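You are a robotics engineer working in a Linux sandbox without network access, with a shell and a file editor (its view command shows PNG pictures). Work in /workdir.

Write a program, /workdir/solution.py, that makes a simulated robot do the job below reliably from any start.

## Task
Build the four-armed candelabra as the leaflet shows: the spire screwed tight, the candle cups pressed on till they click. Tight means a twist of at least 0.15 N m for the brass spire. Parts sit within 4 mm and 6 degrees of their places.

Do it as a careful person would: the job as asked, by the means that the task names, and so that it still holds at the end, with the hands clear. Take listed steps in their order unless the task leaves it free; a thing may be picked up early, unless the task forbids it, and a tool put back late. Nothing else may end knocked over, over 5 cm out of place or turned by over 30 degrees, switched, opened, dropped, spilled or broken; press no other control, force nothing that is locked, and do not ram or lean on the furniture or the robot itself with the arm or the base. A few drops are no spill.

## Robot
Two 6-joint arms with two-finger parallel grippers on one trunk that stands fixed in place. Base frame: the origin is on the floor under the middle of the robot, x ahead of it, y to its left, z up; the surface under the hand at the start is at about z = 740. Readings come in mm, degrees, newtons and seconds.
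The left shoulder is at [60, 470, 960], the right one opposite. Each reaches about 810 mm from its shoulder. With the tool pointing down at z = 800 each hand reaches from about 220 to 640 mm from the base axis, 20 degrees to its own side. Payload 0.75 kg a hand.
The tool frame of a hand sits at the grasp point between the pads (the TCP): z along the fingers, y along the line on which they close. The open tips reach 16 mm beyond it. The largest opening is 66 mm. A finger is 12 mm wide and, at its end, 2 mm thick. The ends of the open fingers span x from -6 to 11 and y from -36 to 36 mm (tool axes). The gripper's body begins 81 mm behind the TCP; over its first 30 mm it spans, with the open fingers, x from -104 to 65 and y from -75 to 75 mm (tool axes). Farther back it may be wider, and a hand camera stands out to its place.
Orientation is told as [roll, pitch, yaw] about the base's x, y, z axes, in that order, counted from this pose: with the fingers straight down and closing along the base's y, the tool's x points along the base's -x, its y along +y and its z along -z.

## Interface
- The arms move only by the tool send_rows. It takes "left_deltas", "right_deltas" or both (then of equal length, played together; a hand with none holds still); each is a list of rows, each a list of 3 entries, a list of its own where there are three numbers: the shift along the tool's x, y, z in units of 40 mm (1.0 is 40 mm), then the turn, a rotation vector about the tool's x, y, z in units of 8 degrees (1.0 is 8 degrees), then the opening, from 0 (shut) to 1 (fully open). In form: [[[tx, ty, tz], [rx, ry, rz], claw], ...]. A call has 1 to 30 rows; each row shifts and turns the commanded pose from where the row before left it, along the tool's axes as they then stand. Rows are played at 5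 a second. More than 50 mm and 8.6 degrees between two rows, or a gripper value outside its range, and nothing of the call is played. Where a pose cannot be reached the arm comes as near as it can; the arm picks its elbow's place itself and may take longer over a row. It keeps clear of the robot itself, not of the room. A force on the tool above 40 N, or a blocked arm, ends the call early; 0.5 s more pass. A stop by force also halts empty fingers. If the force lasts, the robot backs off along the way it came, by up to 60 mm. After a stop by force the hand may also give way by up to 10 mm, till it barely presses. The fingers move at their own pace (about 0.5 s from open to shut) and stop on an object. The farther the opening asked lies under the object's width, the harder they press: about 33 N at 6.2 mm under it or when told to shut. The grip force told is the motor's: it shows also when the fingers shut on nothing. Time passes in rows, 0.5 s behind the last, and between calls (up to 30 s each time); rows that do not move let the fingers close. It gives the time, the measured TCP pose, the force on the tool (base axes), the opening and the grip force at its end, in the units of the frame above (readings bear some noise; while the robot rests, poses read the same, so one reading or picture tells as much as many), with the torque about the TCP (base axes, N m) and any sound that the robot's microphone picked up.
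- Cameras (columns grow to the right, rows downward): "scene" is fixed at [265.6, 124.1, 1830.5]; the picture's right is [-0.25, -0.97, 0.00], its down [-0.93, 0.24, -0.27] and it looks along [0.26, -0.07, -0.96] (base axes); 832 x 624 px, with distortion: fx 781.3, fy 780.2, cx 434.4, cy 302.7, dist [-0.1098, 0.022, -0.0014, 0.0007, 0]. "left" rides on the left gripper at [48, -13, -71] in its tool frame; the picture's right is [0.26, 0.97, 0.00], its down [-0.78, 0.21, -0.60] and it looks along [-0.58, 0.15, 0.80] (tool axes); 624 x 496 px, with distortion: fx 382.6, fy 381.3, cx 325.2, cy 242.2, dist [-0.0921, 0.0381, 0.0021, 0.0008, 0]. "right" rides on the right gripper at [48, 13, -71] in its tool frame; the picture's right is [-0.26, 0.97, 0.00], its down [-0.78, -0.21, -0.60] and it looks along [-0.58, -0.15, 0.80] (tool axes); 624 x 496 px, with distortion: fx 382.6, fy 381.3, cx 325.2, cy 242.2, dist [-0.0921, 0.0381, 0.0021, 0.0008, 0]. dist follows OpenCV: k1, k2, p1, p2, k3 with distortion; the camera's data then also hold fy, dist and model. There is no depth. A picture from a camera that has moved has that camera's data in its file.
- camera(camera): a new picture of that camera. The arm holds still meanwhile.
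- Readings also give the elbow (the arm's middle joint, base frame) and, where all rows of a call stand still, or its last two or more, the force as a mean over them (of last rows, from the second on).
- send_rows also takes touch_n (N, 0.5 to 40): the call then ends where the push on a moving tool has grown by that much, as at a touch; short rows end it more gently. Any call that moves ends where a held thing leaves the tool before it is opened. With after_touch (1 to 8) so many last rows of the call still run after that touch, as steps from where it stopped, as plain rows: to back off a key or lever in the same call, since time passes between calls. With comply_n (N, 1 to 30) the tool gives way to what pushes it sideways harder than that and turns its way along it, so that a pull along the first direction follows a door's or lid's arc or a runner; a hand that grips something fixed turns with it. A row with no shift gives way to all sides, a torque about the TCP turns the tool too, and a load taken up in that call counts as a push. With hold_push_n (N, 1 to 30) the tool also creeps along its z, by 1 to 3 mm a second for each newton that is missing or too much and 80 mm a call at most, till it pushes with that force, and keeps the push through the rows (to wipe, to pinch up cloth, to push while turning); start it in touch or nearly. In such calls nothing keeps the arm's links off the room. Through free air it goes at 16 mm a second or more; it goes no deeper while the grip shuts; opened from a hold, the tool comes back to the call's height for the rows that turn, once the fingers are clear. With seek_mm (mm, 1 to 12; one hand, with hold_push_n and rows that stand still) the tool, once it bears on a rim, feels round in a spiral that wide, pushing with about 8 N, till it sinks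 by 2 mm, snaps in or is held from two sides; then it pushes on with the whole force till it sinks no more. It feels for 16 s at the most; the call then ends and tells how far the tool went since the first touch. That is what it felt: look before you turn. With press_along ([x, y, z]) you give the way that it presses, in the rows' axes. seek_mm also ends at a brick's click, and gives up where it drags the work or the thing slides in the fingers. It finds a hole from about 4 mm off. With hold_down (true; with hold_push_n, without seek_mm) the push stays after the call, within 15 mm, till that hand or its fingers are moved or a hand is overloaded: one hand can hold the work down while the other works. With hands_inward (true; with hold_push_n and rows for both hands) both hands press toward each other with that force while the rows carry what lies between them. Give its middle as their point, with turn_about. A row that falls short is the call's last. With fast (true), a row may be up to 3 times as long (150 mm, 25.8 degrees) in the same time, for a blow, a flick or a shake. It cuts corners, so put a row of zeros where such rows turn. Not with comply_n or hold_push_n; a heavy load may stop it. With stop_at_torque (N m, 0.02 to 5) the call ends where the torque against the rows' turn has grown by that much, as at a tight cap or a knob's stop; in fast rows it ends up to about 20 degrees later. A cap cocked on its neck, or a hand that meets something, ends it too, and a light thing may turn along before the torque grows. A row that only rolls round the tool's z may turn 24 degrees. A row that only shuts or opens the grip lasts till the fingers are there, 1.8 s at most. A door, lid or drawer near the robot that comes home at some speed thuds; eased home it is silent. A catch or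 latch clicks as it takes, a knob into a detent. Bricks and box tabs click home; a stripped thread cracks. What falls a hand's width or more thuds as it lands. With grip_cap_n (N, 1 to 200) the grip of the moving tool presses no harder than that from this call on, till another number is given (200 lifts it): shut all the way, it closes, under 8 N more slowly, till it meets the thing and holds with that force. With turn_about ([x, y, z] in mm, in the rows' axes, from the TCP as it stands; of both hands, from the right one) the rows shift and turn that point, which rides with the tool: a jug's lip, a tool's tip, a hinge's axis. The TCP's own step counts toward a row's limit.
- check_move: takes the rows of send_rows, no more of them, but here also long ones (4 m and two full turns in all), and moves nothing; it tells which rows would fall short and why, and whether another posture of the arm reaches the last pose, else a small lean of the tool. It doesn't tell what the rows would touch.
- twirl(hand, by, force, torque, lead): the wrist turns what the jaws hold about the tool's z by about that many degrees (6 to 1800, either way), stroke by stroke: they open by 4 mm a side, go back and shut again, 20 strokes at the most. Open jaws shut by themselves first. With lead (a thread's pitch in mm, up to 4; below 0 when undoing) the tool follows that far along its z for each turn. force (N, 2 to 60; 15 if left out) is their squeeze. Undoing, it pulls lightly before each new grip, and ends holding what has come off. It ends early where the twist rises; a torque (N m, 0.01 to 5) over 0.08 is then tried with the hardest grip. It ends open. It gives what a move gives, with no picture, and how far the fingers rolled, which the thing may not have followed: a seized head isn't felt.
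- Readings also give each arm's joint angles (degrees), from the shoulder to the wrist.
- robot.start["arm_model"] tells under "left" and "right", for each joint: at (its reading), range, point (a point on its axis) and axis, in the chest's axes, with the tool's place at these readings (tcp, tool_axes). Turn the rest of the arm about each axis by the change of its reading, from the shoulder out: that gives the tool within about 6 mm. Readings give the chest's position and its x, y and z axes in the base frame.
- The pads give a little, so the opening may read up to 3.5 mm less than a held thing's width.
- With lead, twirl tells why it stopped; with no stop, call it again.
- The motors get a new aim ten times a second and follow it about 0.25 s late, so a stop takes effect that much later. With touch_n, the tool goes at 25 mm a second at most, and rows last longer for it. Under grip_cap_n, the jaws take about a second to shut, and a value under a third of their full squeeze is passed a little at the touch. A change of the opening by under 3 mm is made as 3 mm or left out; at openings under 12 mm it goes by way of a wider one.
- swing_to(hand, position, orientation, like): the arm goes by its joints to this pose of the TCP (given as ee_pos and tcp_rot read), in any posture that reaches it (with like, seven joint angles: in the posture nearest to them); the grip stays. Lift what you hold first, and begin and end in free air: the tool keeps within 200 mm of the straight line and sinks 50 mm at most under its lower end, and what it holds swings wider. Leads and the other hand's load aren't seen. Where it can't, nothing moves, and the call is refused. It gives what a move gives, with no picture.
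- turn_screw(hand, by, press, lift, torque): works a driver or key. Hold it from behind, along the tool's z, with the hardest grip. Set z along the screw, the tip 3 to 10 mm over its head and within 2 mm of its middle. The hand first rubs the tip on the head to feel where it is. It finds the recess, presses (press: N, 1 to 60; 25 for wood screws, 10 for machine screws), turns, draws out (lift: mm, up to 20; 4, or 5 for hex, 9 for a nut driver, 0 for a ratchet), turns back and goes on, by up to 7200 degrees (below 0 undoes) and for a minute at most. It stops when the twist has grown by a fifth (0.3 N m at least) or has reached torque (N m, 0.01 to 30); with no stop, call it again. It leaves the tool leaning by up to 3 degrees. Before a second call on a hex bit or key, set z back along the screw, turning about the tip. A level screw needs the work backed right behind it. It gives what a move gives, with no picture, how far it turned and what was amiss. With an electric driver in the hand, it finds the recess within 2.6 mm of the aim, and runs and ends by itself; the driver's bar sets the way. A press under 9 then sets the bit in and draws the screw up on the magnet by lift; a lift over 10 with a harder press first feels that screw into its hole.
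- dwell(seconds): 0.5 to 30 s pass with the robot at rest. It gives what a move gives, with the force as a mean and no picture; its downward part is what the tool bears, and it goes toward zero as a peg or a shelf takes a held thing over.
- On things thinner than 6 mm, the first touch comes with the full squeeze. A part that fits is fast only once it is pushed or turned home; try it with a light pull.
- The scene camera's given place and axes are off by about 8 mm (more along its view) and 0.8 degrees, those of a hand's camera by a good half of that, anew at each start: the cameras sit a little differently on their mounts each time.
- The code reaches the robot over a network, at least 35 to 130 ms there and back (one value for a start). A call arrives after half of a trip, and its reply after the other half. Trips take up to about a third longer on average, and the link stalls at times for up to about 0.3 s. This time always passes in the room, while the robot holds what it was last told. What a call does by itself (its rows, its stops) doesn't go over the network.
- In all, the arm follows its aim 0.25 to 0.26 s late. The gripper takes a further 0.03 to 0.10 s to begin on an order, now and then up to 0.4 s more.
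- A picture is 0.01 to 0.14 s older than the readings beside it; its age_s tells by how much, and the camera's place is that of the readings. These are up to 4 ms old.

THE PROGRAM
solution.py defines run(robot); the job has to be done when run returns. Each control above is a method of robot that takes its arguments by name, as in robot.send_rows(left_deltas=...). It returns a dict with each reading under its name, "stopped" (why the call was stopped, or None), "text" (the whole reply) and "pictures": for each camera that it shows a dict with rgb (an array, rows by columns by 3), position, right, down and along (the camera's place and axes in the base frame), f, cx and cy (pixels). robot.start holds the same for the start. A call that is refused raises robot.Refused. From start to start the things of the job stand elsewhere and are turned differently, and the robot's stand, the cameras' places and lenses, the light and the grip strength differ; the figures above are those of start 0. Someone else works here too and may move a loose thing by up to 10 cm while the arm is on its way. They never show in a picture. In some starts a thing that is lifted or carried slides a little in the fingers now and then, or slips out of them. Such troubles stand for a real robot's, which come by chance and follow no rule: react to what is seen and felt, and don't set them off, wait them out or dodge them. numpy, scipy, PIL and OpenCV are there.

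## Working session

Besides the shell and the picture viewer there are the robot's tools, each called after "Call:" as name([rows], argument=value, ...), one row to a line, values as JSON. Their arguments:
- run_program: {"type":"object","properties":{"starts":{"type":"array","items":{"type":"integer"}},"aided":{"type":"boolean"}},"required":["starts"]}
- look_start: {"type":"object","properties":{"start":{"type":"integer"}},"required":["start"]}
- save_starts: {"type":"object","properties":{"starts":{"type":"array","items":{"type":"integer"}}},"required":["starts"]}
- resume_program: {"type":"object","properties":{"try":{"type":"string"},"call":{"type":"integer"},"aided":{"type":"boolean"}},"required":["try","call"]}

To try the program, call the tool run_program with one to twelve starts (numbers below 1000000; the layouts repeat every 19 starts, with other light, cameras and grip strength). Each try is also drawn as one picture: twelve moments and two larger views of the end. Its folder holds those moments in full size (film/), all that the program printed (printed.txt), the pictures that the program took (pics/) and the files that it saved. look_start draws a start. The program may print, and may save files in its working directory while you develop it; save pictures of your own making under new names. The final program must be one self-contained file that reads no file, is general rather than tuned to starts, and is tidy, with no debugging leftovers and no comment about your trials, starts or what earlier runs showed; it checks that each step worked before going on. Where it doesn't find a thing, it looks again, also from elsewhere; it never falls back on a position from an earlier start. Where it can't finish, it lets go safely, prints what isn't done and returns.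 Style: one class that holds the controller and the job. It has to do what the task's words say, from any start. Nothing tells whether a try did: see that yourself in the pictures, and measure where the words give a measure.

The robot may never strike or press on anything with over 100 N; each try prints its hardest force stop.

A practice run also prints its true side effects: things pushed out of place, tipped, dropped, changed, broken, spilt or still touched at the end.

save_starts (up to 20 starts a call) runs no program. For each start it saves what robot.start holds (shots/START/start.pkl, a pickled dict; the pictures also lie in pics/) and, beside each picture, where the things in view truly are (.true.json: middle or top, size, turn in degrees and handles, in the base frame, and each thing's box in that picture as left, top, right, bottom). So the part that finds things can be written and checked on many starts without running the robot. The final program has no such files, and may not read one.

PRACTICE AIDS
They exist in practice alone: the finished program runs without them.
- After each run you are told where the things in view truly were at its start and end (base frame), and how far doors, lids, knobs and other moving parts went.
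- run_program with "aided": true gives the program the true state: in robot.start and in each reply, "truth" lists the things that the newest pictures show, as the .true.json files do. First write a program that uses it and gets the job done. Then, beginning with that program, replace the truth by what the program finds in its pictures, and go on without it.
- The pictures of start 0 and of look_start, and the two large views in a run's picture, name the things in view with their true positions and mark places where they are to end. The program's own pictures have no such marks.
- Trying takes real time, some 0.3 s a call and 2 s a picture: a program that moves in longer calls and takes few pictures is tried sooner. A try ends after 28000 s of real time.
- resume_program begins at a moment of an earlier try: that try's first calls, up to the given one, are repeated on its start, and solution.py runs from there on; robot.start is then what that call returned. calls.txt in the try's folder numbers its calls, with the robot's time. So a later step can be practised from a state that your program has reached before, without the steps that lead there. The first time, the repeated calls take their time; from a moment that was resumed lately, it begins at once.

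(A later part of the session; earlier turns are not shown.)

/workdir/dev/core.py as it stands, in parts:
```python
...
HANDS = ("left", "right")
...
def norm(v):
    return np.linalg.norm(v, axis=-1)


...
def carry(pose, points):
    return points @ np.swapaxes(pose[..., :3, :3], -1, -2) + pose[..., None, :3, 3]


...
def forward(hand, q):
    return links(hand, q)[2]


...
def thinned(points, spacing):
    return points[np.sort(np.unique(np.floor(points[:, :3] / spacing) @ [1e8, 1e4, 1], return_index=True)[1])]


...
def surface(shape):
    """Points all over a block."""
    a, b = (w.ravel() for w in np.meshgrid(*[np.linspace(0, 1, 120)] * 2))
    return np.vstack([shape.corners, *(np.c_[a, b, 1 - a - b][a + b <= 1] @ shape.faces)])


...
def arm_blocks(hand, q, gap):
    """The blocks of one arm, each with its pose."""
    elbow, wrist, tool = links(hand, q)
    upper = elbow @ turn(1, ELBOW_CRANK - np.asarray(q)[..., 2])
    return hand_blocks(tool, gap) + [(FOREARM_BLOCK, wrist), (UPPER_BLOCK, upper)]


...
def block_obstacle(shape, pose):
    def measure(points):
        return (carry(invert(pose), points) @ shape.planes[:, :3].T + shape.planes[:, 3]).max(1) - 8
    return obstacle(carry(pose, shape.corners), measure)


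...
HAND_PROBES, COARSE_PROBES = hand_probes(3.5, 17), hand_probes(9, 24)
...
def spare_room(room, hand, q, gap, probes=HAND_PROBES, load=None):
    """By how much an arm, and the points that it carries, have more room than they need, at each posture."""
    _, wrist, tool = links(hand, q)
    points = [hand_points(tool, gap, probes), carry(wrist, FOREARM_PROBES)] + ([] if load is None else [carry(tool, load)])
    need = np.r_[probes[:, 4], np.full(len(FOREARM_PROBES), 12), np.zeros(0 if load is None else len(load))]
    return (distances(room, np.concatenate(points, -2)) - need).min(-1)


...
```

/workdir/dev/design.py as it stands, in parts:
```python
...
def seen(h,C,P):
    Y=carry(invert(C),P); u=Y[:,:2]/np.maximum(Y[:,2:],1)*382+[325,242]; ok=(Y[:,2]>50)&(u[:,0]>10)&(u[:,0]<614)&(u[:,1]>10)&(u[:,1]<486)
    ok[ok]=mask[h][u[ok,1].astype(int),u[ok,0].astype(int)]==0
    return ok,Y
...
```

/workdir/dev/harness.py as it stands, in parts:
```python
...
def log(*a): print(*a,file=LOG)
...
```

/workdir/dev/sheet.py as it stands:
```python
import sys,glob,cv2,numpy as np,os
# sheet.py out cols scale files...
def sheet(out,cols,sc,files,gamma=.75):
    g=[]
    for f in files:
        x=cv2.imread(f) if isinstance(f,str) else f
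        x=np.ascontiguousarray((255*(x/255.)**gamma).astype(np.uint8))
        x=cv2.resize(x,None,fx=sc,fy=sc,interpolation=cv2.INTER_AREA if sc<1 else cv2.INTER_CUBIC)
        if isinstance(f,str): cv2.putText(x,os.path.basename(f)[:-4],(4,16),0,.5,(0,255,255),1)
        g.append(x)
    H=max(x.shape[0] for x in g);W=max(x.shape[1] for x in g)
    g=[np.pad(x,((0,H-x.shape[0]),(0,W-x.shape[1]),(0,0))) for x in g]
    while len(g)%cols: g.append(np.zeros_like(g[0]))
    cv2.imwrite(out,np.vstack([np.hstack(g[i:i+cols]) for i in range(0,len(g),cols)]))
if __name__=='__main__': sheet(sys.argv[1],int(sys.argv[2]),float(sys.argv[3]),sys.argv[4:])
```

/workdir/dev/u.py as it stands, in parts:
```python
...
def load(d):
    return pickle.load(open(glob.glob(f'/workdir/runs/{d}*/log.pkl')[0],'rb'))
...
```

View /workdir/runs/037_start84/film.png

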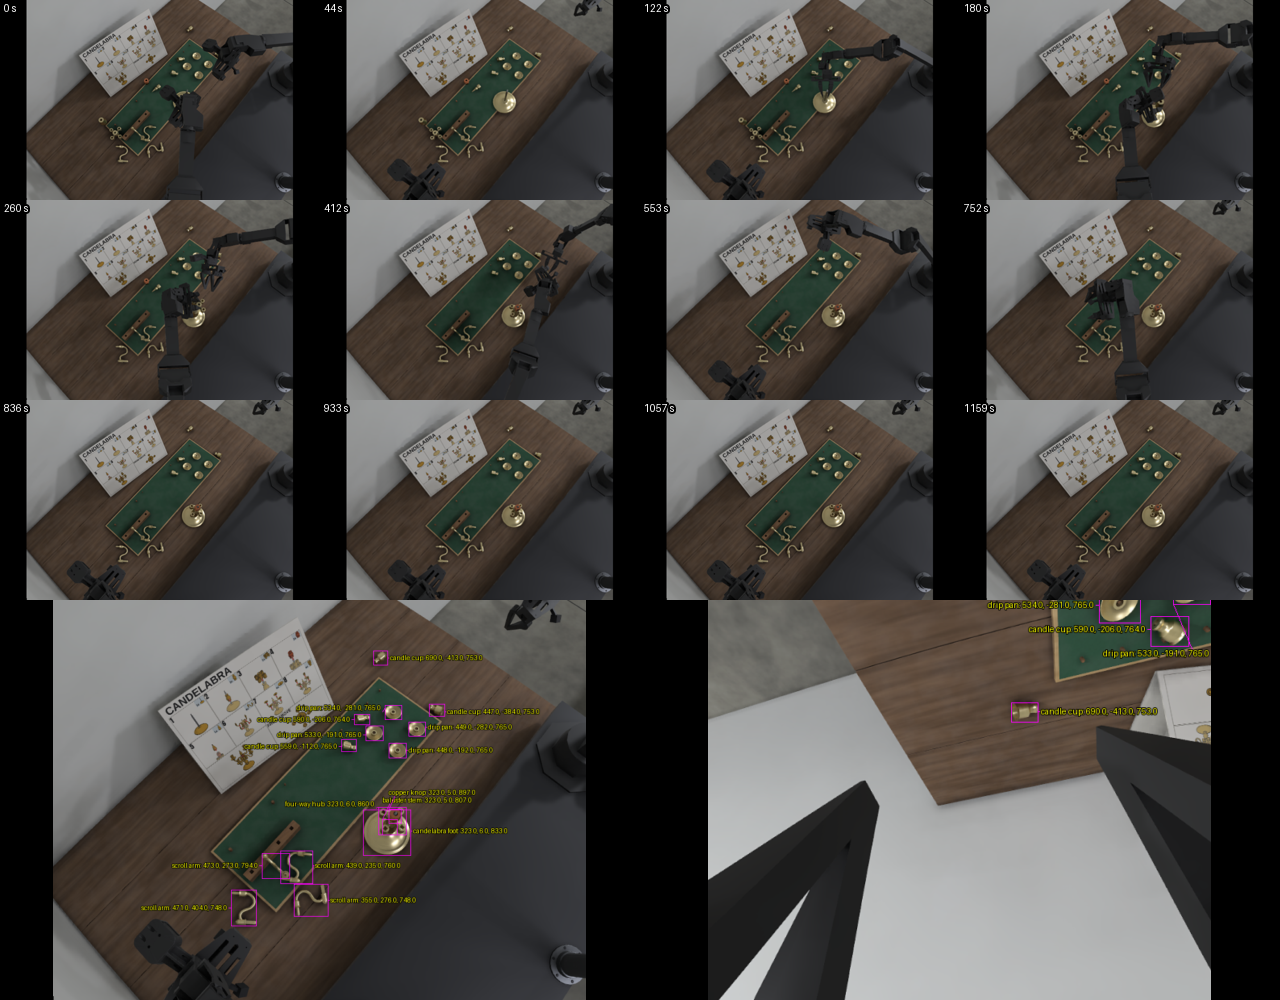

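```bash
cd /workdir/dev; python - <<'E'
from u import *
L=load('037_start84')
c=[c for c in L['calls'] if c[0]==209][0]; print(c[3])
for f in sorted(glob.glob('/workdir/runs/03[3-7]*/log.pkl')):
    try: L=pickle.load(open(f,'rb'))
    except Exception as e: continue
    for c in L['calls']:
        t=[l for l in c[3]['text'].split('\n') if not l.startswith(('left_','right_','chest','time','right joints','left joints','heard')) and 'torque grew' not in l]
        big=max(np.abs(np.degrees(q-cm)).max() for q,cm in c[4].values())
        if t and c[1]=='send_rows' or big>6: print(f[14:25],c[0],c[1],round(big,1),[x[:170] for x in t])
E
```

```text
{'stopped': None, 'text': "time_s: 421.7\nleft_ee_pos: [299.2, -231.3, 878.5]\nleft_tcp_rot: [-32.9, 40.4, 53.6]\nleft_wrist_force: [-2.9, 2.6, -7.2]\nleft_ft_torque: [-0.54, -0.06, 0.21]\nleft_finger_gap: 64.4\nleft_grip_force: 0.1\nleft_joint angles: [68.5, 62.2, 0.0, 35.6, 17.9, 33.9, 124.0]\nleft_elbow: [167.1, 197.1, 1047.0]\nright_ee_pos: [378.3, -281.3, 871.5]\nright_tcp_rot: [1.7, 21.1, 81.2]\nright_wrist_force: [6.0, -1.8, 13.8]\nright_ft_torque: [0.98, 1.11, -0.07]\nright_finger_gap: 18.4\nright_grip_force: 33.1\nright_joint angles: [37.7, 22.2, 0.0, 99.6, -13.6, 75.5, -37.9]\nright_elbow: [193.1, -367.0, 1215.1]\nright hand out of reach, approached as far as the arm can: row 23 (row 23: the arm would meet the other arm; short by 8.0 mm and 2.0 degrees)\nright joints allow a turn about the tool's z of: [210.0, -130.0]\nchest position: [-0.0, -0.1, 960.1]\nchest axes: [[1.0, 0.0, 0.0], [0.0, 1.0, 0.0], [0.0, 0.0, 1.0]]", 'time_s': 421.7, 'left_ee_pos': [299.2, -231.3, 878.5], 'left_tcp_rot': [-32.9, 40.4, 53.6], 'left_wrist_force': [-2.9, 2.6, -7.2], 'left_ft_torque': [-0.54, -0.06, 0.21], 'left_finger_gap': 64.4, 'left_grip_force':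 0.1, 'left_joint angles': [68.5, 62.2, 0.0, 35.6, 17.9, 33.9, 124.0], 'left_elbow': [167.1, 197.1, 1047.0], 'right_ee_pos': [378.3, -281.3, 871.5], 'right_tcp_rot': [1.7, 21.1, 81.2], 'right_wrist_force': [6.0, -1.8, 13.8], 'right_ft_torque': [0.98, 1.11, -0.07], 'right_finger_gap': 18.4, 'right_grip_force': 33.1, 'right_joint angles': [37.7, 22.2, 0.0, 99.6, -13.6, 75.5, -37.9], 'right_elbow': [193.1, -367.0, 1215.1], 'right hand out of reach, approached as far as the arm can': 'row 23 (row 23: the arm would meet the other arm; short by 8.0 mm and 2.0 degrees)', "right joints allow a turn about the tool's z of": [210.0, -130.0], 'chest position': [-0.0, -0.1, 960.1], 'chest axes': [[1.0, 0.0, 0.0], [0.0, 1.0, 0.0], [0.0, 0.0, 1.0]]}
033_start21 56 send_rows 7.7 []
033_start21 227 send_rows 56.4 []
033_start21 238 send_rows 11.9 []
033_start21 327 send_rows 294.5 []
033_start21 381 send_rows 37.4 []
033_start21 580 send_rows 13.0 []
033_start21 594 send_rows 14.3 []
033_start21 630 send_rows 23.7 ['stopped in row 10 (right hand): the held thing left the tool; the commanded pose is now the measured one']
033_start21 812 send_rows 0.8 ['stopped in row 6 (right hand): the held thing left the tool; the commanded pose is now the measured one']
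033_start21 887 send_rows 5.3 ['stopped in row 3 (right hand): the held thing left the tool; the commanded pose is now the measured one']
033_start22 222 send_rows 102.4 []
033_start22 231 send_rows 73.1 []
033_start22 356 send_rows 292.2 []
033_start22 480 send_rows 9.1 []
033_start22 535 send_rows 80.6 []
033_start22 634 send_rows 22.4 []
033_start22 666 send_rows 36.3 []
033_start22 818 send_rows 44.7 []
033_start23 309 send_rows 293.7 []
033_start23 472 send_rows 13.0 []
033_start23 661 send_rows 20.7 ['stops so far: 1, the hardest at 40 N', 'stopped in row 8 (left hand): the force on the tool passed its limit at 40 N (the readings are from after the stop); the commanded pose is now the measured one']
033_start25 68 send_rows 35.8 []
033_start25 171 send_rows 16.8 []
033_start25 332 send_rows 285.3 []
033_start25 386 send_rows 37.3 []
033_start25 458 send_rows 12.1 []
033_start25 544 send_rows 12.9 []
033_start25 556 send_rows 47.2 []
033_start25 571 send_rows 48.7 []
033_start25 673 send_rows 2.2 ['stopped in row 8 (right hand): the held thing left the tool; the commanded pose is now the measured one']
033_start28 303 send_rows 68.7 []
033_start28 438 send_rows 41.4 []
033_start28 534 send_rows 31.5 []
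033_start29 699 send_rows 12.2 []
033_start29 977 send_rows 101.4 []
033_start29 986 send_rows 36.5 []
033_start29 1033 send_rows 35.6 []
033_start31 98 send_rows 42.1 []
033_start31 259 send_rows 13.1 []
033_start31 270 send_rows 6.3 []
033_start31 364 send_rows 291.3 []
033_start31 415 send_rows 307.5 []
033_start31 748 send_rows 3.1 ['stopped in row 5 (left hand): the held thing left the tool; the commanded pose is now the measured one']
033_start31 1016 send_rows 56.0 ['stopped in row 6 (right hand): the held thing left the tool; the commanded pose is now the measured one']
033_start31 1121 send_rows 150.5 ['stopped in row 5 (right hand): the held thing left the tool; the commanded pose is now the measured one']
033_start35 58 send_rows 47.9 []
033_start35 78 send_rows 13.4 []
033_start35 198 send_rows 12.2 []
033_start35 263 send_rows 20.7 []
033_start35 373 send_rows 264.4 []
033_start35 437 send_rows 49.3 []
033_start35 446 send_rows 34.1 []
033_start35 483 send_rows 20.8 []
033_start35 615 send_rows 16.9 []
033_start35 657 send_rows 15.1 []
033_start35 1063 send_rows 13.2 []
034_start24 384 send_rows 2.7 ['stopped in row 6 (left hand): the held thing left the tool; the commanded pose is now the measured one']
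034_start24 541 send_rows 13.9 []
034_start24 640 send_rows 27.4 []
035_start39 339 send_rows 295.8 []
035_start39 646 send_rows 61.7 ['stopped in row 16 (left hand): the held thing left the tool; the commanded pose is now the measured one']
035_start39 700 send_rows 48.1 []
035_start39 906 send_rows 22.4 []
035_start39 993 send_rows 70.6 []
035_start40 56 send_rows 8.1 []
035_start40 224 send_rows 39.7 []
035_start40 227 send_rows 10.6 []
035_start40 326 send_rows 73.2 []
035_start40 378 send_rows 37.2 []
035_start40 457 send_rows 2.4 ['stopped in row 6 (left hand): the held thing left the tool; the commanded pose is now the measured one']
035_start40 469 send_rows 54.3 []
035_start40 574 send_rows 2.2 ['stopped in row 6 (left hand): the held thing left the tool; the commanded pose is now the measured one']
035_start40 586 send_rows 25.9 []
035_start40 630 send_rows 21.8 []
035_start40 826 send_rows 26.0 []
035_start40 894 send_rows 22.1 []
035_start44 68 send_rows 30.3 []
035_start44 220 send_rows 8.4 []
035_start44 223 send_rows 8.6 []
035_start44 231 send_rows 16.8 []
035_start44 322 send_rows 292.7 []
035_start44 374 send_rows 37.7 []
035_start44 527 send_rows 21.3 []
035_start44 553 send_rows 8.6 []
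035_start44 814 send_rows 48.9 []
035_start44 836 send_rows 92.8 []
035_start44 844 send_rows 24.0 []
035_start46 173 send_rows 90.9 []
035_start46 297 send_rows 300.2 []
035_start46 349 send_rows 37.7 []
035_start46 439 send_rows 15.0 []
035_start46 477 send_rows 1.5 ['stops so far: 1, the hardest at 41 N', 'stopped in row 7 (left hand): the force on the tool passed its limit at 41 N (the readings are from after the stop); the commanded pose is now the measured one']
035_start46 479 send_rows 1.1 ['stops so far: 1, the hardest at 41 N']
035_start46 481 send_rows 0.9 ['stops so far: 1, the hardest at 41 N']
035_start46 483 send_rows 1.0 ['stops so far: 1, the hardest at 41 N']
035_start46 485 send_rows 0.9 ['stops so far: 1, the hardest at 41 N']
035_start46 487 send_rows 2.0 ['stops so far: 1, the hardest at 41 N']
035_start46 489 send_rows 1.7 ['stops so far: 1, the hardest at 41 N']
035_start46 492 send_rows 1.9 ['stops so far: 1, the hardest at 41 N']
035_start46 494 send_rows 1.0 ['stops so far: 1, the hardest at 41 N']
035_start46 496 send_rows 1.0 ['stops so far: 1, the hardest at 41 N']
035_start46 498 send_rows 0.9 ['stops so far: 1, the hardest at 41 N']
035_start46 500 send_rows 1.0 ['stops so far: 1, the hardest at 41 N']
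035_start46 502 send_rows 0.8 ['stops so far: 1, the hardest at 41 N']
035_start46 504 send_rows 1.9 ['stops so far: 1, the hardest at 41 N']
035_start46 506 send_rows 1.5 ['stops so far: 1, the hardest at 41 N']
035_start46 509 send_rows 1.8 ['stops so far: 1, the hardest at 41 N']
035_start46 511 send_rows 1.0 ['stops so far: 1, the hardest at 41 N']
035_start46 513 send_rows 0.9 ['stops so far: 1, the hardest at 41 N']
035_start46 515 send_rows 1.0 ['stops so far: 1, the hardest at 41 N']
035_start46 517 send_rows 0.8 ['stops so far: 1, the hardest at 41 N']
035_start46 518 send_rows 1.2 ['stops so far: 1, the hardest at 41 N']
035_start46 519 send_rows 1.2 ['stops so far: 1, the hardest at 41 N']
035_start46 520 send_rows 0.8 ['stops so far: 1, the hardest at 41 N']
035_start46 521 send_rows 1.4 ['stops so far: 1, the hardest at 41 N']
035_start46 523 send_rows 1.3 ['stops so far: 1, the hardest at 41 N']
035_start46 525 send_rows 1.2 ['stops so far: 1, the hardest at 41 N']
035_start46 526 send_rows 1.1 ['stops so far: 1, the hardest at 41 N']
035_start46 527 send_rows 1.0 ['stops so far: 1, the hardest at 41 N']
035_start46 532 send_rows 2.4 ['stops so far: 1, the hardest at 41 N']
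035_start46 534 send_rows 2.3 ['stops so far: 1, the hardest at 41 N']
035_start46 535 send_rows 0.7 ['stops so far: 1, the hardest at 41 N']
035_start46 536 send_rows 1.5 ['stops so far: 1, the hardest at 41 N']
035_start46 539 send_rows 1.4 ['stops so far: 1, the hardest at 41 N']
035_start46 542 send_rows 1.4 ['stops so far: 1, the hardest at 41 N']
035_start46 543 send_rows 1.3 ['stops so far: 1, the hardest at 41 N']
035_start46 546 send_rows 1.2 ['stops so far: 1, the hardest at 41 N']
035_start46 547 send_rows 1.2 ['stops so far: 1, the hardest at 41 N']
035_start46 548 send_rows 1.2 ['stops so far: 1, the hardest at 41 N']
035_start46 551 send_rows 1.5 ['stops so far: 1, the hardest at 41 N']
035_start46 552 send_rows 1.5 ['stops so far: 1, the hardest at 41 N']
035_start46 553 send_rows 1.1 ['stops so far: 1, the hardest at 41 N']
035_start46 557 send_rows 1.0 ['stops so far: 1, the hardest at 41 N']
035_start46 558 send_rows 1.4 ['stops so far: 1, the hardest at 41 N']
035_start46 560 send_rows 0.8 ['stops so far: 1, the hardest at 41 N']
035_start46 562 send_rows 1.0 ['stops so far: 1, the hardest at 41 N']
035_start46 563 send_rows 2.3 ['stops so far: 1, the hardest at 41 N']
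035_start46 564 send_rows 0.8 ['stops so far: 1, the hardest at 41 N']
035_start46 565 send_rows 0.7 ['stops so far: 1, the hardest at 41 N']
035_start46 566 send_rows 2.3 ['stops so far: 1, the hardest at 41 N']
035_start46 568 send_rows 1.2 ['stops so far: 1, the hardest at 41 N']
035_start46 569 send_rows 1.0 ['stops so far: 1, the hardest at 41 N']
035_start46 572 send_rows 0.5 ['stops so far: 1, the hardest at 41 N']
035_start46 573 send_rows 1.0 ['stops so far: 1, the hardest at 41 N']
035_start46 574 send_rows 2.4 ['stops so far: 1, the hardest at 41 N']
035_start46 577 send_rows 1.1 ['stops so far: 1, the hardest at 41 N']
035_start46 578 send_rows 1.1 ['stops so far: 1, the hardest at 41 N']
035_start46 579 send_rows 0.8 ['stops so far: 1, the hardest at 41 N']
035_start46 580 send_rows 0.9 ['stops so far: 1, the hardest at 41 N']
035_start46 583 send_rows 0.8 ['stops so far: 1, the hardest at 41 N']
035_start46 584 send_rows 0.7 ['stops so far: 1, the hardest at 41 N']
035_start46 587 send_rows 1.7 ['stops so far: 1, the hardest at 41 N']
035_start46 588 send_rows 1.7 ['stops so far: 1, the hardest at 41 N']
035_start46 589 send_rows 2.4 ['stops so far: 1, the hardest at 41 N']
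035_start46 592 send_rows 2.3 ['stops so far: 1, the hardest at 41 N']
035_start46 594 send_rows 0.9 ['stops so far: 1, the hardest at 41 N']
035_start46 596 send_rows 1.2 ['stops so far: 1, the hardest at 41 N']
035_start46 598 send_rows 2.0 ['stops so far: 1, the hardest at 41 N']
035_start46 600 send_rows 0.7 ['stops so far: 1, the hardest at 41 N']
035_start46 601 send_rows 0.8 ['stops so far: 1, the hardest at 41 N']
035_start46 602 send_rows 0.6 ['stops so far: 1, the hardest at 41 N']
035_start46 603 send_rows 1.9 ['stops so far: 1, the hardest at 41 N']
035_start46 605 send_rows 1.2 ['stops so far: 1, the hardest at 41 N']
035_start46 606 send_rows 1.1 ['stops so far: 1, the hardest at 41 N']
035_start46 609 send_rows 1.0 ['stops so far: 1, the hardest at 41 N']
035_start46 610 send_rows 1.2 ['stops so far: 1, the hardest at 41 N']
035_start46 613 send_rows 1.3 ['stops so far: 1, the hardest at 41 N']
035_start46 614 send_rows 1.1 ['stops so far: 1, the hardest at 41 N']
035_start46 615 send_rows 2.1 ['stops so far: 1, the hardest at 41 N']
035_start46 616 send_rows 0.7 ['stops so far: 1, the hardest at 41 N']
035_start46 619 send_rows 0.7 ['stops so far: 1, the hardest at 41 N']
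035_start46 620 send_rows 0.7 ['stops so far: 1, the hardest at 41 N']
035_start46 623 send_rows 1.6 ['stops so far: 1, the hardest at 41 N']
035_start46 624 send_rows 1.6 ['stops so far: 1, the hardest at 41 N']
035_start46 625 send_rows 2.1 ['stops so far: 1, the hardest at 41 N']
035_start46 628 send_rows 1.9 ['stops so far: 1, the hardest at 41 N']
035_start46 630 send_rows 1.7 ['stops so far: 1, the hardest at 41 N']
035_start46 632 send_rows 1.1 ['stops so far: 1, the hardest at 41 N']
035_start46 634 send_rows 1.0 ['stops so far: 1, the hardest at 41 N']
035_start46 635 send_rows 0.9 ['stops so far: 1, the hardest at 41 N']
035_start46 636 send_rows 0.8 ['stops so far: 1, the hardest at 41 N']
035_start46 637 send_rows 0.8 ['stops so far: 1, the hardest at 41 N']
035_start46 638 send_rows 2.2 ['stops so far: 1, the hardest at 41 N']
035_start46 640 send_rows 0.7 ['stops so far: 1, the hardest at 41 N']
035_start46 641 send_rows 0.5 ['stops so far: 1, the hardest at 41 N']
035_start46 644 send_rows 1.1 ['stops so far: 1, the hardest at 41 N']
035_start46 645 send_rows 0.5 ['stops so far: 1, the hardest at 41 N']
035_start46 646 send_rows 0.8 ['stops so far: 1, the hardest at 41 N']
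035_start46 649 send_rows 1.1 ['stops so far: 1, the hardest at 41 N']
035_start46 650 send_rows 1.0 ['stops so far: 1, the hardest at 41 N']
035_start46 651 send_rows 0.5 ['stops so far: 1, the hardest at 41 N']
035_start46 654 send_rows 0.6 ['stops so far: 1, the hardest at 41 N']
035_start46 655 send_rows 0.4 ['stops so far: 1, the hardest at 41 N']
035_start46 658 send_rows 1.3 ['stops so far: 1, the hardest at 41 N']
035_start46 659 send_rows 1.3 ['stops so far: 1, the hardest at 41 N']
035_start46 660 send_rows 1.9 ['stops so far: 1, the hardest at 41 N']
035_start46 664 send_rows 1.8 ['stops so far: 1, the hardest at 41 N']
035_start46 666 send_rows 1.3 ['stops so far: 1, the hardest at 41 N']
035_start46 668 send_rows 1.7 ['stops so far: 1, the hardest at 41 N']
035_start46 670 send_rows 1.2 ['stops so far: 1, the hardest at 41 N']
035_start46 671 send_rows 1.2 ['stops so far: 1, the hardest at 41 N']
035_start46 672 send_rows 1.2 ['stops so far: 1, the hardest at 41 N']
035_start46 673 send_rows 2.1 ['stops so far: 1, the hardest at 41 N']
035_start46 675 send_rows 1.2 ['stops so far: 1, the hardest at 41 N']
035_start46 676 send_rows 0.8 ['stops so far: 1, the hardest at 41 N']
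035_start46 679 send_rows 1.3 ['stops so far: 1, the hardest at 41 N']
035_start46 682 send_rows 0.8 ['stops so far: 1, the hardest at 41 N']
035_start46 683 send_rows 1.1 ['stops so far: 1, the hardest at 41 N']
035_start46 684 send_rows 1.7 ['stops so far: 1, the hardest at 41 N']
035_start46 685 send_rows 0.8 ['stops so far: 1, the hardest at 41 N']
035_start46 688 send_rows 0.8 ['stops so far: 1, the hardest at 41 N']
035_start46 689 send_rows 0.8 ['stops so far: 1, the hardest at 41 N']
035_start46 692 send_rows 0.9 ['stops so far: 1, the hardest at 41 N']
035_start46 693 send_rows 0.9 ['stops so far: 1, the hardest at 41 N']
035_start46 694 send_rows 1.6 ['stops so far: 1, the hardest at 41 N']
035_start46 697 send_rows 1.4 ['stops so far: 1, the hardest at 41 N']
035_start46 699 send_rows 0.8 ['stops so far: 1, the hardest at 41 N']
035_start46 701 send_rows 0.6 ['stops so far: 1, the hardest at 41 N']
035_start46 702 send_rows 0.6 ['stops so far: 1, the hardest at 41 N']
035_start46 704 send_rows 0.8 ['stops so far: 1, the hardest at 41 N']
035_start46 705 send_rows 1.1 ['stops so far: 1, the hardest at 41 N']
035_start46 706 send_rows 1.0 ['stops so far: 1, the hardest at 41 N']
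035_start46 707 send_rows 2.6 ['stops so far: 1, the hardest at 41 N']
035_start46 709 send_rows 0.9 ['stops so far: 1, the hardest at 41 N']
035_start46 710 send_rows 1.1 ['stops so far: 1, the hardest at 41 N']
035_start46 711 send_rows 1.1 ['stops so far: 1, the hardest at 41 N']
035_start46 714 send_rows 2.5 ['stops so far: 1, the hardest at 41 N']
035_start46 715 send_rows 0.7 ['stops so far: 1, the hardest at 41 N']
035_start46 718 send_rows 1.1 ['stops so far: 1, the hardest at 41 N']
035_start46 719 send_rows 2.2 ['stops so far: 1, the hardest at 41 N']
035_start46 720 send_rows 1.2 ['stops so far: 1, the hardest at 41 N']
035_start46 721 send_rows 0.7 ['stops so far: 1, the hardest at 41 N']
035_start46 724 send_rows 1.2 ['stops so far: 1, the hardest at 41 N']
035_start46 725 send_rows 0.8 ['stops so far: 1, the hardest at 41 N']
035_start46 726 send_rows 1.2 ['stops so far: 1, the hardest at 41 N']
035_start46 727 send_rows 1.6 ['stops so far: 1, the hardest at 41 N']
035_start46 728 send_rows 1.7 ['stops so far: 1, the hardest at 41 N']
035_start46 729 send_rows 1.6 ['stops so far: 1, the hardest at 41 N']
035_start46 730 send_rows 1.5 ['stops so far: 1, the hardest at 41 N']
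035_start46 731 send_rows 1.5 ['stops so far: 1, the hardest at 41 N']
035_start46 732 send_rows 2.1 ['stops so far: 1, the hardest at 41 N']
035_start46 736 send_rows 1.9 ['stops so far: 1, the hardest at 41 N']
035_start46 738 send_rows 3.2 ['stops so far: 1, the hardest at 41 N']
035_start46 739 send_rows 0.9 ['stops so far: 1, the hardest at 41 N']
035_start46 741 send_rows 2.4 ['stops so far: 1, the hardest at 41 N']
035_start46 743 send_rows 1.0 ['stops so far: 1, the hardest at 41 N']
035_start46 744 send_rows 2.5 ['stops so far: 1, the hardest at 41 N']
035_start46 745 send_rows 1.0 ['stops so far: 1, the hardest at 41 N']
035_start46 746 send_rows 0.9 ['stops so far: 1, the hardest at 41 N']
035_start46 747 send_rows 2.6 ['stops so far: 1, the hardest at 41 N']
035_start46 749 send_rows 0.8 ['stops so far: 1, the hardest at 41 N']
035_start46 750 send_rows 1.7 ['stops so far: 1, the hardest at 41 N']
035_start46 753 send_rows 1.6 ['stops so far: 1, the hardest at 41 N']
035_start46 754 send_rows 1.6 ['stops so far: 1, the hardest at 41 N']
035_start46 755 send_rows 2.2 ['stops so far: 1, the hardest at 41 N']
035_start46 758 send_rows 2.1 ['stops so far: 1, the hardest at 41 N']
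035_start46 759 send_rows 1.4 ['stops so far: 1, the hardest at 41 N']
035_start46 760 send_rows 1.4 ['stops so far: 1, the hardest at 41 N']
035_start46 763 send_rows 1.9 ['stops so far: 1, the hardest at 41 N']
035_start46 764 send_rows 1.3 ['stops so far: 1, the hardest at 41 N']
035_start46 765 send_rows 1.6 ['stops so far: 1, the hardest at 41 N']
035_start46 766 send_rows 1.3 ['stops so far: 1, the hardest at 41 N']
035_start46 767 send_rows 1.3 ['stops so far: 1, the hardest at 41 N']
035_start46 768 send_rows 1.3 ['stops so far: 1, the hardest at 41 N']
035_start46 769 send_rows 2.1 ['stops so far: 1, the hardest at 41 N']
035_start46 772 send_rows 1.8 ['stops so far: 1, the hardest at 41 N']
035_start46 774 send_rows 1.0 ['stops so far: 1, the hardest at 41 N']
035_start46 776 send_rows 1.2 ['stops so far: 1, the hardest at 41 N']
035_start46 778 send_rows 1.0 ['stops so far: 1, the hardest at 41 N']
035_start46 779 send_rows 0.9 ['stops so far: 1, the hardest at 41 N']
035_start46 780 send_rows 0.9 ['stops so far: 1, the hardest at 41 N']
035_start46 781 send_rows 2.4 ['stops so far: 1, the hardest at 41 N']
035_start46 783 send_rows 0.9 ['stops so far: 1, the hardest at 41 N']
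035_start46 784 send_rows 1.1 ['stops so far: 1, the hardest at 41 N']
035_start46 787 send_rows 1.0 ['stops so far: 1, the hardest at 41 N']
035_start46 790 send_rows 0.9 ['stops so far: 1, the hardest at 41 N']
035_start46 793 send_rows 1.5 ['stops so far: 1, the hardest at 41 N']
035_start46 794 send_rows 1.2 ['stops so far: 1, the hardest at 41 N']
035_start46 795 send_rows 1.5 ['stops so far: 1, the hardest at 41 N']
035_start46 796 send_rows 1.2 ['stops so far: 1, the hardest at 41 N']
035_start46 797 send_rows 1.1 ['stops so far: 1, the hardest at 41 N']
035_start46 798 send_rows 1.1 ['stops so far: 1, the hardest at 41 N']
035_start46 799 send_rows 1.6 ['stops so far: 1, the hardest at 41 N']
035_start46 803 send_rows 1.5 ['stops so far: 1, the hardest at 41 N']
035_start46 805 send_rows 1.0 ['stops so far: 1, the hardest at 41 N']
035_start46 807 send_rows 1.5 ['stops so far: 1, the hardest at 41 N']
035_start46 809 send_rows 0.9 ['stops so far: 1, the hardest at 41 N']
035_start46 810 send_rows 0.9 ['stops so far: 1, the hardest at 41 N']
035_start46 811 send_rows 0.9 ['stops so far: 1, the hardest at 41 N']
035_start46 812 send_rows 2.1 ['stops so far: 1, the hardest at 41 N']
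035_start46 814 send_rows 1.0 ['stops so far: 1, the hardest at 41 N']
035_start46 815 send_rows 1.1 ['stops so far: 1, the hardest at 41 N']
035_start46 818 send_rows 1.2 ['stops so far: 1, the hardest at 41 N']
035_start46 819 send_rows 1.2 ['stops so far: 1, the hardest at 41 N']
035_start46 820 send_rows 1.7 ['stops so far: 1, the hardest at 41 N']
035_start46 823 send_rows 1.5 ['stops so far: 1, the hardest at 41 N']
035_start46 824 send_rows 1.2 ['stops so far: 1, the hardest at 41 N']
035_start46 825 send_rows 1.3 ['stops so far: 1, the hardest at 41 N']
035_start46 828 send_rows 1.3 ['stops so far: 1, the hardest at 41 N']
035_start46 829 send_rows 1.3 ['stops so far: 1, the hardest at 41 N']
035_start46 830 send_rows 1.3 ['stops so far: 1, the hardest at 41 N']
035_start46 831 send_rows 1.3 ['stops so far: 1, the hardest at 41 N']
035_start46 832 send_rows 1.4 ['stops so far: 1, the hardest at 41 N']
035_start46 833 send_rows 1.4 ['stops so far: 1, the hardest at 41 N']
035_start46 834 send_rows 1.5 ['stops so far: 1, the hardest at 41 N']
035_start46 837 send_rows 1.4 ['stops so far: 1, the hardest at 41 N']
035_start46 839 send_rows 1.1 ['stops so far: 1, the hardest at 41 N']
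035_start51 186 send_rows 85.4 []
035_start51 195 send_rows 33.1 []
035_start51 214 send_rows 2.5 ['stopped in row 8 (left hand): the held thing left the tool; the commanded pose is now the measured one']
035_start51 356 send_rows 258.5 []
035_start51 681 send_rows 31.6 []
035_start51 1013 send_rows 27.8 []
035_start51 1016 send_rows 11.0 []
035_start51 1032 send_rows 22.7 []
035_start51 1052 send_rows 14.5 []
035_start55 150 send_rows 22.4 []
035_start55 363 send_rows 292.4 []
035_start55 420 send_rows 168.5 []
035_start55 742 send_rows 22.0 []
035_start55 900 send_rows 12.8 []
035_start55 1138 send_rows 10.4 []
036_start54 243 send_rows 20.5 []
036_start54 254 send_rows 11.3 []
036_start54 354 send_rows 264.6 []
036_start54 406 send_rows 59.0 []
036_start54 415 send_rows 34.4 []
036_start54 566 send_rows 7.1 []
036_start54 610 send_rows 14.6 []
036_start57 225 send_rows 23.6 []
036_start57 343 send_rows 34.1 []
036_start57 394 send_rows 40.7 []
036_start57 402 send_rows 19.3 []
036_start57 495 send_rows 33.3 []
036_start57 518 send_rows 21.0 []
036_start57 555 send_rows 56.5 []
036_start57 564 send_rows 14.8 []
036_start57 589 send_rows 17.5 []
036_start57 599 send_rows 21.9 []
036_start57 881 send_rows 66.7 []
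036_start60 62 send_rows 3.3 ['right hand out of reach, approached as far as the arm can: row 1 (row 1: the arm would meet the other arm; short by 5.0 mm and 0.0 degrees)']
036_start60 68 send_rows 8.0 []
036_start60 200 send_rows 124.7 []
036_start60 322 send_rows 296.2 []
036_start60 378 send_rows 12.6 []
036_start60 438 send_rows 45.9 []
036_start60 470 send_rows 9.0 []
036_start60 604 send_rows 21.3 []
036_start60 711 send_rows 9.6 []
036_start60 767 send_rows 36.7 []
036_start60 799 send_rows 56.6 []
036_start60 807 send_rows 22.3 []
036_start61 214 send_rows 12.2 []
036_start61 317 send_rows 278.0 []
036_start61 476 send_rows 20.2 []
036_start61 799 send_rows 62.4 []
036_start62 177 send_rows 101.9 []
036_start62 188 send_rows 15.1 []
036_start62 369 send_rows 36.6 []
036_start62 372 send_rows 8.5 []
036_start62 479 send_rows 276.5 []
036_start62 605 send_rows 24.5 []
036_start62 608 send_rows 41.5 []
036_start62 745 send_rows 37.5 []
036_start62 755 send_rows 52.6 []
036_start62 927 send_rows 30.2 []
036_start62 962 send_rows 29.7 []
036_start64 48 send_rows 28.5 []
036_start64 55 send_rows 6.8 []
036_start64 147 send_rows 56.9 []
036_start64 193 send_rows 29.1 []
036_start64 295 send_rows 139.6 []
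036_start64 519 send_rows 48.9 []
036_start64 530 send_rows 66.2 []
036_start64 578 send_rows 13.1 []
036_start64 714 send_rows 14.0 []
036_start64 723 send_rows 66.6 []
036_start64 792 send_rows 6.7 []
036_start64 1212 send_rows 60.1 []
036_start68 55 send_rows 30.2 []
036_start68 85 send_rows 7.4 []
036_start68 162 send_rows 11.1 []
036_start68 258 send_rows 12.9 []
036_start68 432 send_rows 2.0 ['right hand out of reach, approached as far as the arm can: row 7 (row 7: the arm would meet the other arm; short by 2.0 mm and 3.0 degrees)']
036_start68 438 send_rows 2.9 ['right hand out of reach, approached as far as the arm can: row 6 (row 6: the arm would meet the other arm; short by 4.0 mm and 0.0 degrees)']
036_start68 447 send_rows 6.0 []
036_start68 449 send_rows 6.1 []
036_start68 451 swing_to 6.1 []
036_start68 452 send_rows 6.1 []
036_start68 454 send_rows 6.1 []
036_start68 456 send_rows 6.1 []
036_start68 629 send_rows 49.4 []
036_start68 640 send_rows 32.3 []
036_start68 651 send_rows 23.5 []
036_start68 762 send_rows 281.7 []
036_start68 965 send_rows 13.8 []
036_start68 1239 send_rows 14.5 []
036_start71 243 send_rows 30.6 []
036_start71 357 send_rows 77.1 []
036_start71 442 send_rows 8.3 []
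036_start71 446 send_rows 30.6 []
036_start71 573 send_rows 71.5 []
036_start71 618 send_rows 8.7 []
036_start71 695 send_rows 13.9 []
036_start71 727 send_rows 12.9 []
036_start72 338 send_rows 30.7 []
036_start72 395 send_rows 183.6 []
036_start72 596 send_rows 134.4 []
036_start72 675 send_rows 76.4 []
036_start72 954 send_rows 17.2 []
036_start72 1030 send_rows 43.1 []
036_start72 1039 send_rows 9.3 []
036_start75 208 send_rows 135.9 []
036_start75 236 send_rows 10.5 []
036_start75 322 send_rows 299.4 []
036_start75 376 send_rows 28.7 []
036_start75 1050 send_rows 49.5 []
037_start75 241 send_rows 14.2 []
037_start75 360 send_rows 295.0 []
037_start75 468 send_rows 22.4 []
037_start75 481 send_rows 30.4 []
037_start75 996 send_rows 21.5 []
037_start75 1004 send_rows 16.0 []
037_start77 331 send_rows 32.1 []
037_start77 445 send_rows 12.4 []
037_start77 476 send_rows 11.2 []
037_start77 480 send_rows 6.9 []
037_start77 680 send_rows 13.1 []
037_start77 748 send_rows 13.9 []
037_start77 780 send_rows 13.1 []
037_start77 919 send_rows 22.7 []
037_start78 53 send_rows 7.7 []
037_start78 212 send_rows 56.4 []
037_start78 215 send_rows 18.0 []
037_start78 320 send_rows 81.0 []
037_start78 638 send_rows 13.5 []
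037_start78 817 send_rows 25.8 []
037_start78 856 send_rows 22.3 []
037_start82 69 send_rows 30.3 []
037_start82 76 send_rows 1.8 ['stopped in row 8 (left hand): the held thing left the tool; the commanded pose is now the measured one']
037_start82 257 send_rows 13.4 []
037_start82 397 send_rows 29.1 []
037_start82 447 send_rows 37.5 []
037_start82 531 send_rows 12.0 []
037_start82 629 send_rows 21.8 []
037_start83 55 send_rows 6.5 []
037_start83 182 send_rows 107.1 []
037_start83 201 send_rows 13.1 []
037_start83 301 send_rows 52.1 []
037_start83 360 send_rows 281.6 []
037_start83 623 send_rows 40.0 []
037_start83 671 send_rows 22.8 []
037_start83 681 send_rows 38.8 []
037_start83 729 send_rows 13.1 []
037_start83 1016 send_rows 24.4 []
037_start84 187 send_rows 19.1 []
037_start84 209 send_rows 21.1 ['right hand out of reach, approached as far as the arm can: row 23 (row 23: the arm would meet the other arm; short by 8.0 mm and 2.0 degrees)']
037_start84 211 send_rows 20.7 []
037_start84 212 send_rows 22.4 []
037_start84 213 send_rows 20.6 []
037_start84 214 send_rows 19.3 []
037_start84 215 send_rows 19.7 []
037_start84 216 send_rows 19.2 []
037_start84 217 send_rows 19.2 []
037_start86 144 send_rows 71.1 []
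037_start86 252 send_rows 14.7 []
037_start86 379 send_rows 297.1 []
037_start86 649 send_rows 2.6 ['left hand out of reach, approached as far as the arm can: row 7 (row 7: the arm would meet the other arm; short by 7.0 mm and 0.0 degrees)']
037_start86 742 send_rows 40.6 []
037_start86 784 send_rows 11.7 []
037_start86 1071 send_rows 29.0 []
037_start87 58 send_rows 38.4 []
037_start87 94 send_rows 7.2 []
037_start87 182 send_rows 10.7 []
037_start87 517 send_rows 67.6 []
037_start87 536 send_rows 12.5 []
037_start87 657 send_rows 126.6 []
037_start87 864 send_rows 21.8 []
037_start87 878 send_rows 12.6 []
037_start87 1061 send_rows 109.3 []
037_start89 196 send_rows 12.1 []
037_start89 407 send_rows 6.3 []
037_start89 646 send_rows 40.4 []
037_start89 661 send_rows 21.4 []
037_start89 941 send_rows 20.9 []
037_start89 996 send_rows 23.3 []
037_start93 68 send_rows 13.2 []
037_start93 111 send_rows 9.0 []
037_start93 142 send_rows 21.8 []
037_start93 312 send_rows 275.7 []
037_start93 426 send_rows 45.0 []
037_start93 573 send_rows 39.7 []
037_start93 582 send_rows 27.8 []
037_start93 754 send_rows 17.5 []
037_start93 759 send_rows 12.1 []
037_start93 826 send_rows 7.5 []
037_start93 859 send_rows 72.2 []
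037_start93 1070 send_rows 12.9 []
```

```bash
cd /workdir/dev; cat > x84.py <<'E'
from u import *
def pts(h,q,g):
    return [carry(T,thinned(surface(b),10)) for b,T in arm_blocks(h,q,g)]
names='f1 f2 slider body motor cam fore upper'.split()
def near(c):
    P={h:pts(h,c[4][h][0],c[3][h+'_finger_gap']) for h in HANDS}
    D=np.array([[cKDTree(a).query(b)[0].min() for b in P['right']] for a in P['left']])
    o=np.argsort(D.ravel())[:3]
    return [(names[i//8],names[i%8],round(D.ravel()[i])) for i in o]
for run,n in (('036_start60',62),('036_start68',432),('036_start68',438),('037_start84',209),('037_start86',649)):
    L=load(run); c=[c for c in L['calls'] if c[0]==n][0]; print(run,n,near(c))
# smallest distances that passed
res=[]
for f in sorted(glob.glob('/workdir/runs/037*/log.pkl')):
    L=pickle.load(open(f,'rb'))
    for c in L['calls']:
        room=[block_obstacle(*b) for b in arm_blocks('left',c[4]['left'][0],c[3]['left_finger_gap'])]
        if norm(forward('left',c[4]['left'][0])[:3,3]-forward('right',c[4]['right'][0])[:3,3])<300:
            s=spare_room(room,'right',c[4]['right'][0][None],c[3]['right_finger_gap'],COARSE_PROBES)[0]
            res.append((s,f[14:25],c))
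res.sort(key=lambda r:r[0]); seen=set(); k=0
for s,f,c in res:
    if (f,c[0]//25) in seen: continue
    seen.add((f,c[0]//25)); print(round(s),f,c[0],near(c)); k+=1
    if k>14: break
E
python x84.py; awk -F'[][]' '$2>=425 && $2<=440' ../runs/036_start68/log.txt | cut -c1-150;  awk -F'[][]' '$2>=640 && $2<=655' ../runs/037_start86/log.txt | cut -c1-150; awk -F'[][]' '$2>=55 && $2<=66' ../runs/036_start60/log.txt | cut -c1-150
```

```text
036_start60 62 [('f2', 'body', 1), ('motor', 'body', 1), ('motor', 'fore', 2)]
036_start68 432 [('motor', 'fore', 0), ('slider', 'fore', 14), ('f2', 'fore', 14)]
036_start68 438 [('motor', 'fore', 0), ('motor', 'body', 2), ('slider', 'fore', 12)]
037_start84 209 [('slider', 'slider', 2), ('slider', 'motor', 2), ('f2', 'slider', 2)]
037_start86 649 [('body', 'motor', 1), ('fore', 'motor', 1), ('fore', 'body', 8)]
-37 037_start86 650 [('fore', 'motor', 1), ('body', 'motor', 3), ('body', 'body', 9)]
-37 037_start86 649 [('body', 'motor', 1), ('fore', 'motor', 1), ('fore', 'body', 8)]
-25 037_start84 211 [('f2', 'slider', 1), ('slider', 'slider', 10), ('f2', 'f1', 19)]
-2 037_start75 716 [('f2', 'f1', 15), ('f2', 'slider', 25), ('f1', 'f1', 41)]
0 037_start75 752 [('f2', 'f1', 16), ('f2', 'slider', 39), ('slider', 'motor', 40)]
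3 037_start75 748 [('f2', 'f1', 18), ('f2', 'slider', 39), ('slider', 'motor', 40)]
4 037_start87 936 [('f2', 'f1', 23), ('f2', 'slider', 33), ('f2', 'body', 36)]
4 037_start87 922 [('f2', 'f1', 19), ('f1', 'f1', 45), ('f2', 'slider', 48)]
6 037_start75 82 [('motor', 'motor', 33), ('f2', 'motor', 44), ('slider', 'motor', 49)]
6 037_start75 888 [('f1', 'f2', 20), ('f2', 'f2', 54), ('f1', 'slider', 57)]
6 037_start89 762 [('f2', 'f1', 21), ('f1', 'f1', 37), ('f2', 'slider', 39)]
6 037_start84 95 [('motor', 'f2', 21), ('motor', 'f1', 51), ('slider', 'f1', 53)]
7 037_start75 874 [('f1', 'f2', 22), ('f1', 'slider', 57), ('f1', 'f1', 59)]
8 037_start89 726 [('f2', 'f1', 21), ('f1', 'f1', 33), ('f2', 'slider', 34)]
8 037_start83 93 [('motor', 'f2', 28), ('motor', 'f1', 47), ('slider', 'f1', 48)]
[426]   set down [ 278. -297.  748.] tool 30 lean 90
[428]   held arm gap 14.2 moved 10.3 sup 0.13/145 max 0.14  [-1.4  0.1  1.1][ 1.  -7.1 -3.8]
[431]   held arm gap 14.2 moved 25.1 sup 0.12/285 max 0.31 SWITCH 0.31/280 [-4.   0.1  3.3][-8.7 -5.8 -9.2]
[431] TROUBLE the arm has shifted in the fingers | advance put_aside set_down set_down check_slip
[431]   set down [ 308. -294.  748.] tool 37 lean 90
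[433]   held arm gap 14.2 moved 1.2 sup 0.31/138 max 0.34  [ 1.1 -0.5  0.2][-0.4 -0.3 -0.5]
[435]   let go gap 14.0
[438] STOCK 2
[640]   held arm gap 14.6 moved 8.2 sup 0.31/122 max 0.32  [-1.1 -0.   0.7][1.4 0.5 5. ]
[642]   held arm gap 14.6 moved 9.6 sup 0.27/278 max 0.27  [-2.2 -0.3  1.6][1.3 1.  5.2]
[642]   set down [353. 246. 746.] tool 20 lean 90
[644]   held arm gap 14.6 moved 1.8 sup 0.33/122 max 0.33  [ 0.8  0.  -0.7][-0.6  0.6  0.1]
[646]   let go gap 14.6
[649] take arm [354. 246. 746.] left tilt 40 at [72.  7. 24.] w 17.0 score -3.5 rest t=1617
[652]    anchor left [-0.8 -1.6  5.9] [ 0.3 -0.5 -0.4  0.1  1.2 -0. ]
[55]   held arm gap 15.0 moved 0.9 sup 0.32/113 max 0.32  [-0.2  0.2  0.2][ 0.1 -1.3  0. ]
[55] foot [165.5 -77.8  13.5][-0.1  0.1 30.3] 0 sup 0.18 [2.5 1.2 6.8][-0.3  6.5 -1.9]
[55]   set down [ 338. -277.  746.] tool 21 lean 90
[57]   held arm gap 13.9 moved 8.3 sup 0.26/112 max 0.29  [-1.6  0.   1. ][-4.9  2.2 -1.2]
[59]   held arm gap 13.9 moved 10.3 sup 0.34/261 max 0.37  [-2.   0.2  1. ][-6.   3.9 -1.8]
[59] TROUBLE the arm has shifted in the fingers | advance put_aside set_down set_down check_slip
[59]   set down [ 368. -274.  746.] tool 18 lean 90
[61]   held arm gap 13.9 moved 1.1 sup 0.25/118 max 0.28  [-0.1 -0.1 -0.2][-0.   1.3  0.3]
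[63]   let go gap 13.9
[66] take foot [481. -73. 752.] right tilt 60 at [ 0.  0. 52.] w 6.1 score 0.9 seat t=416
```

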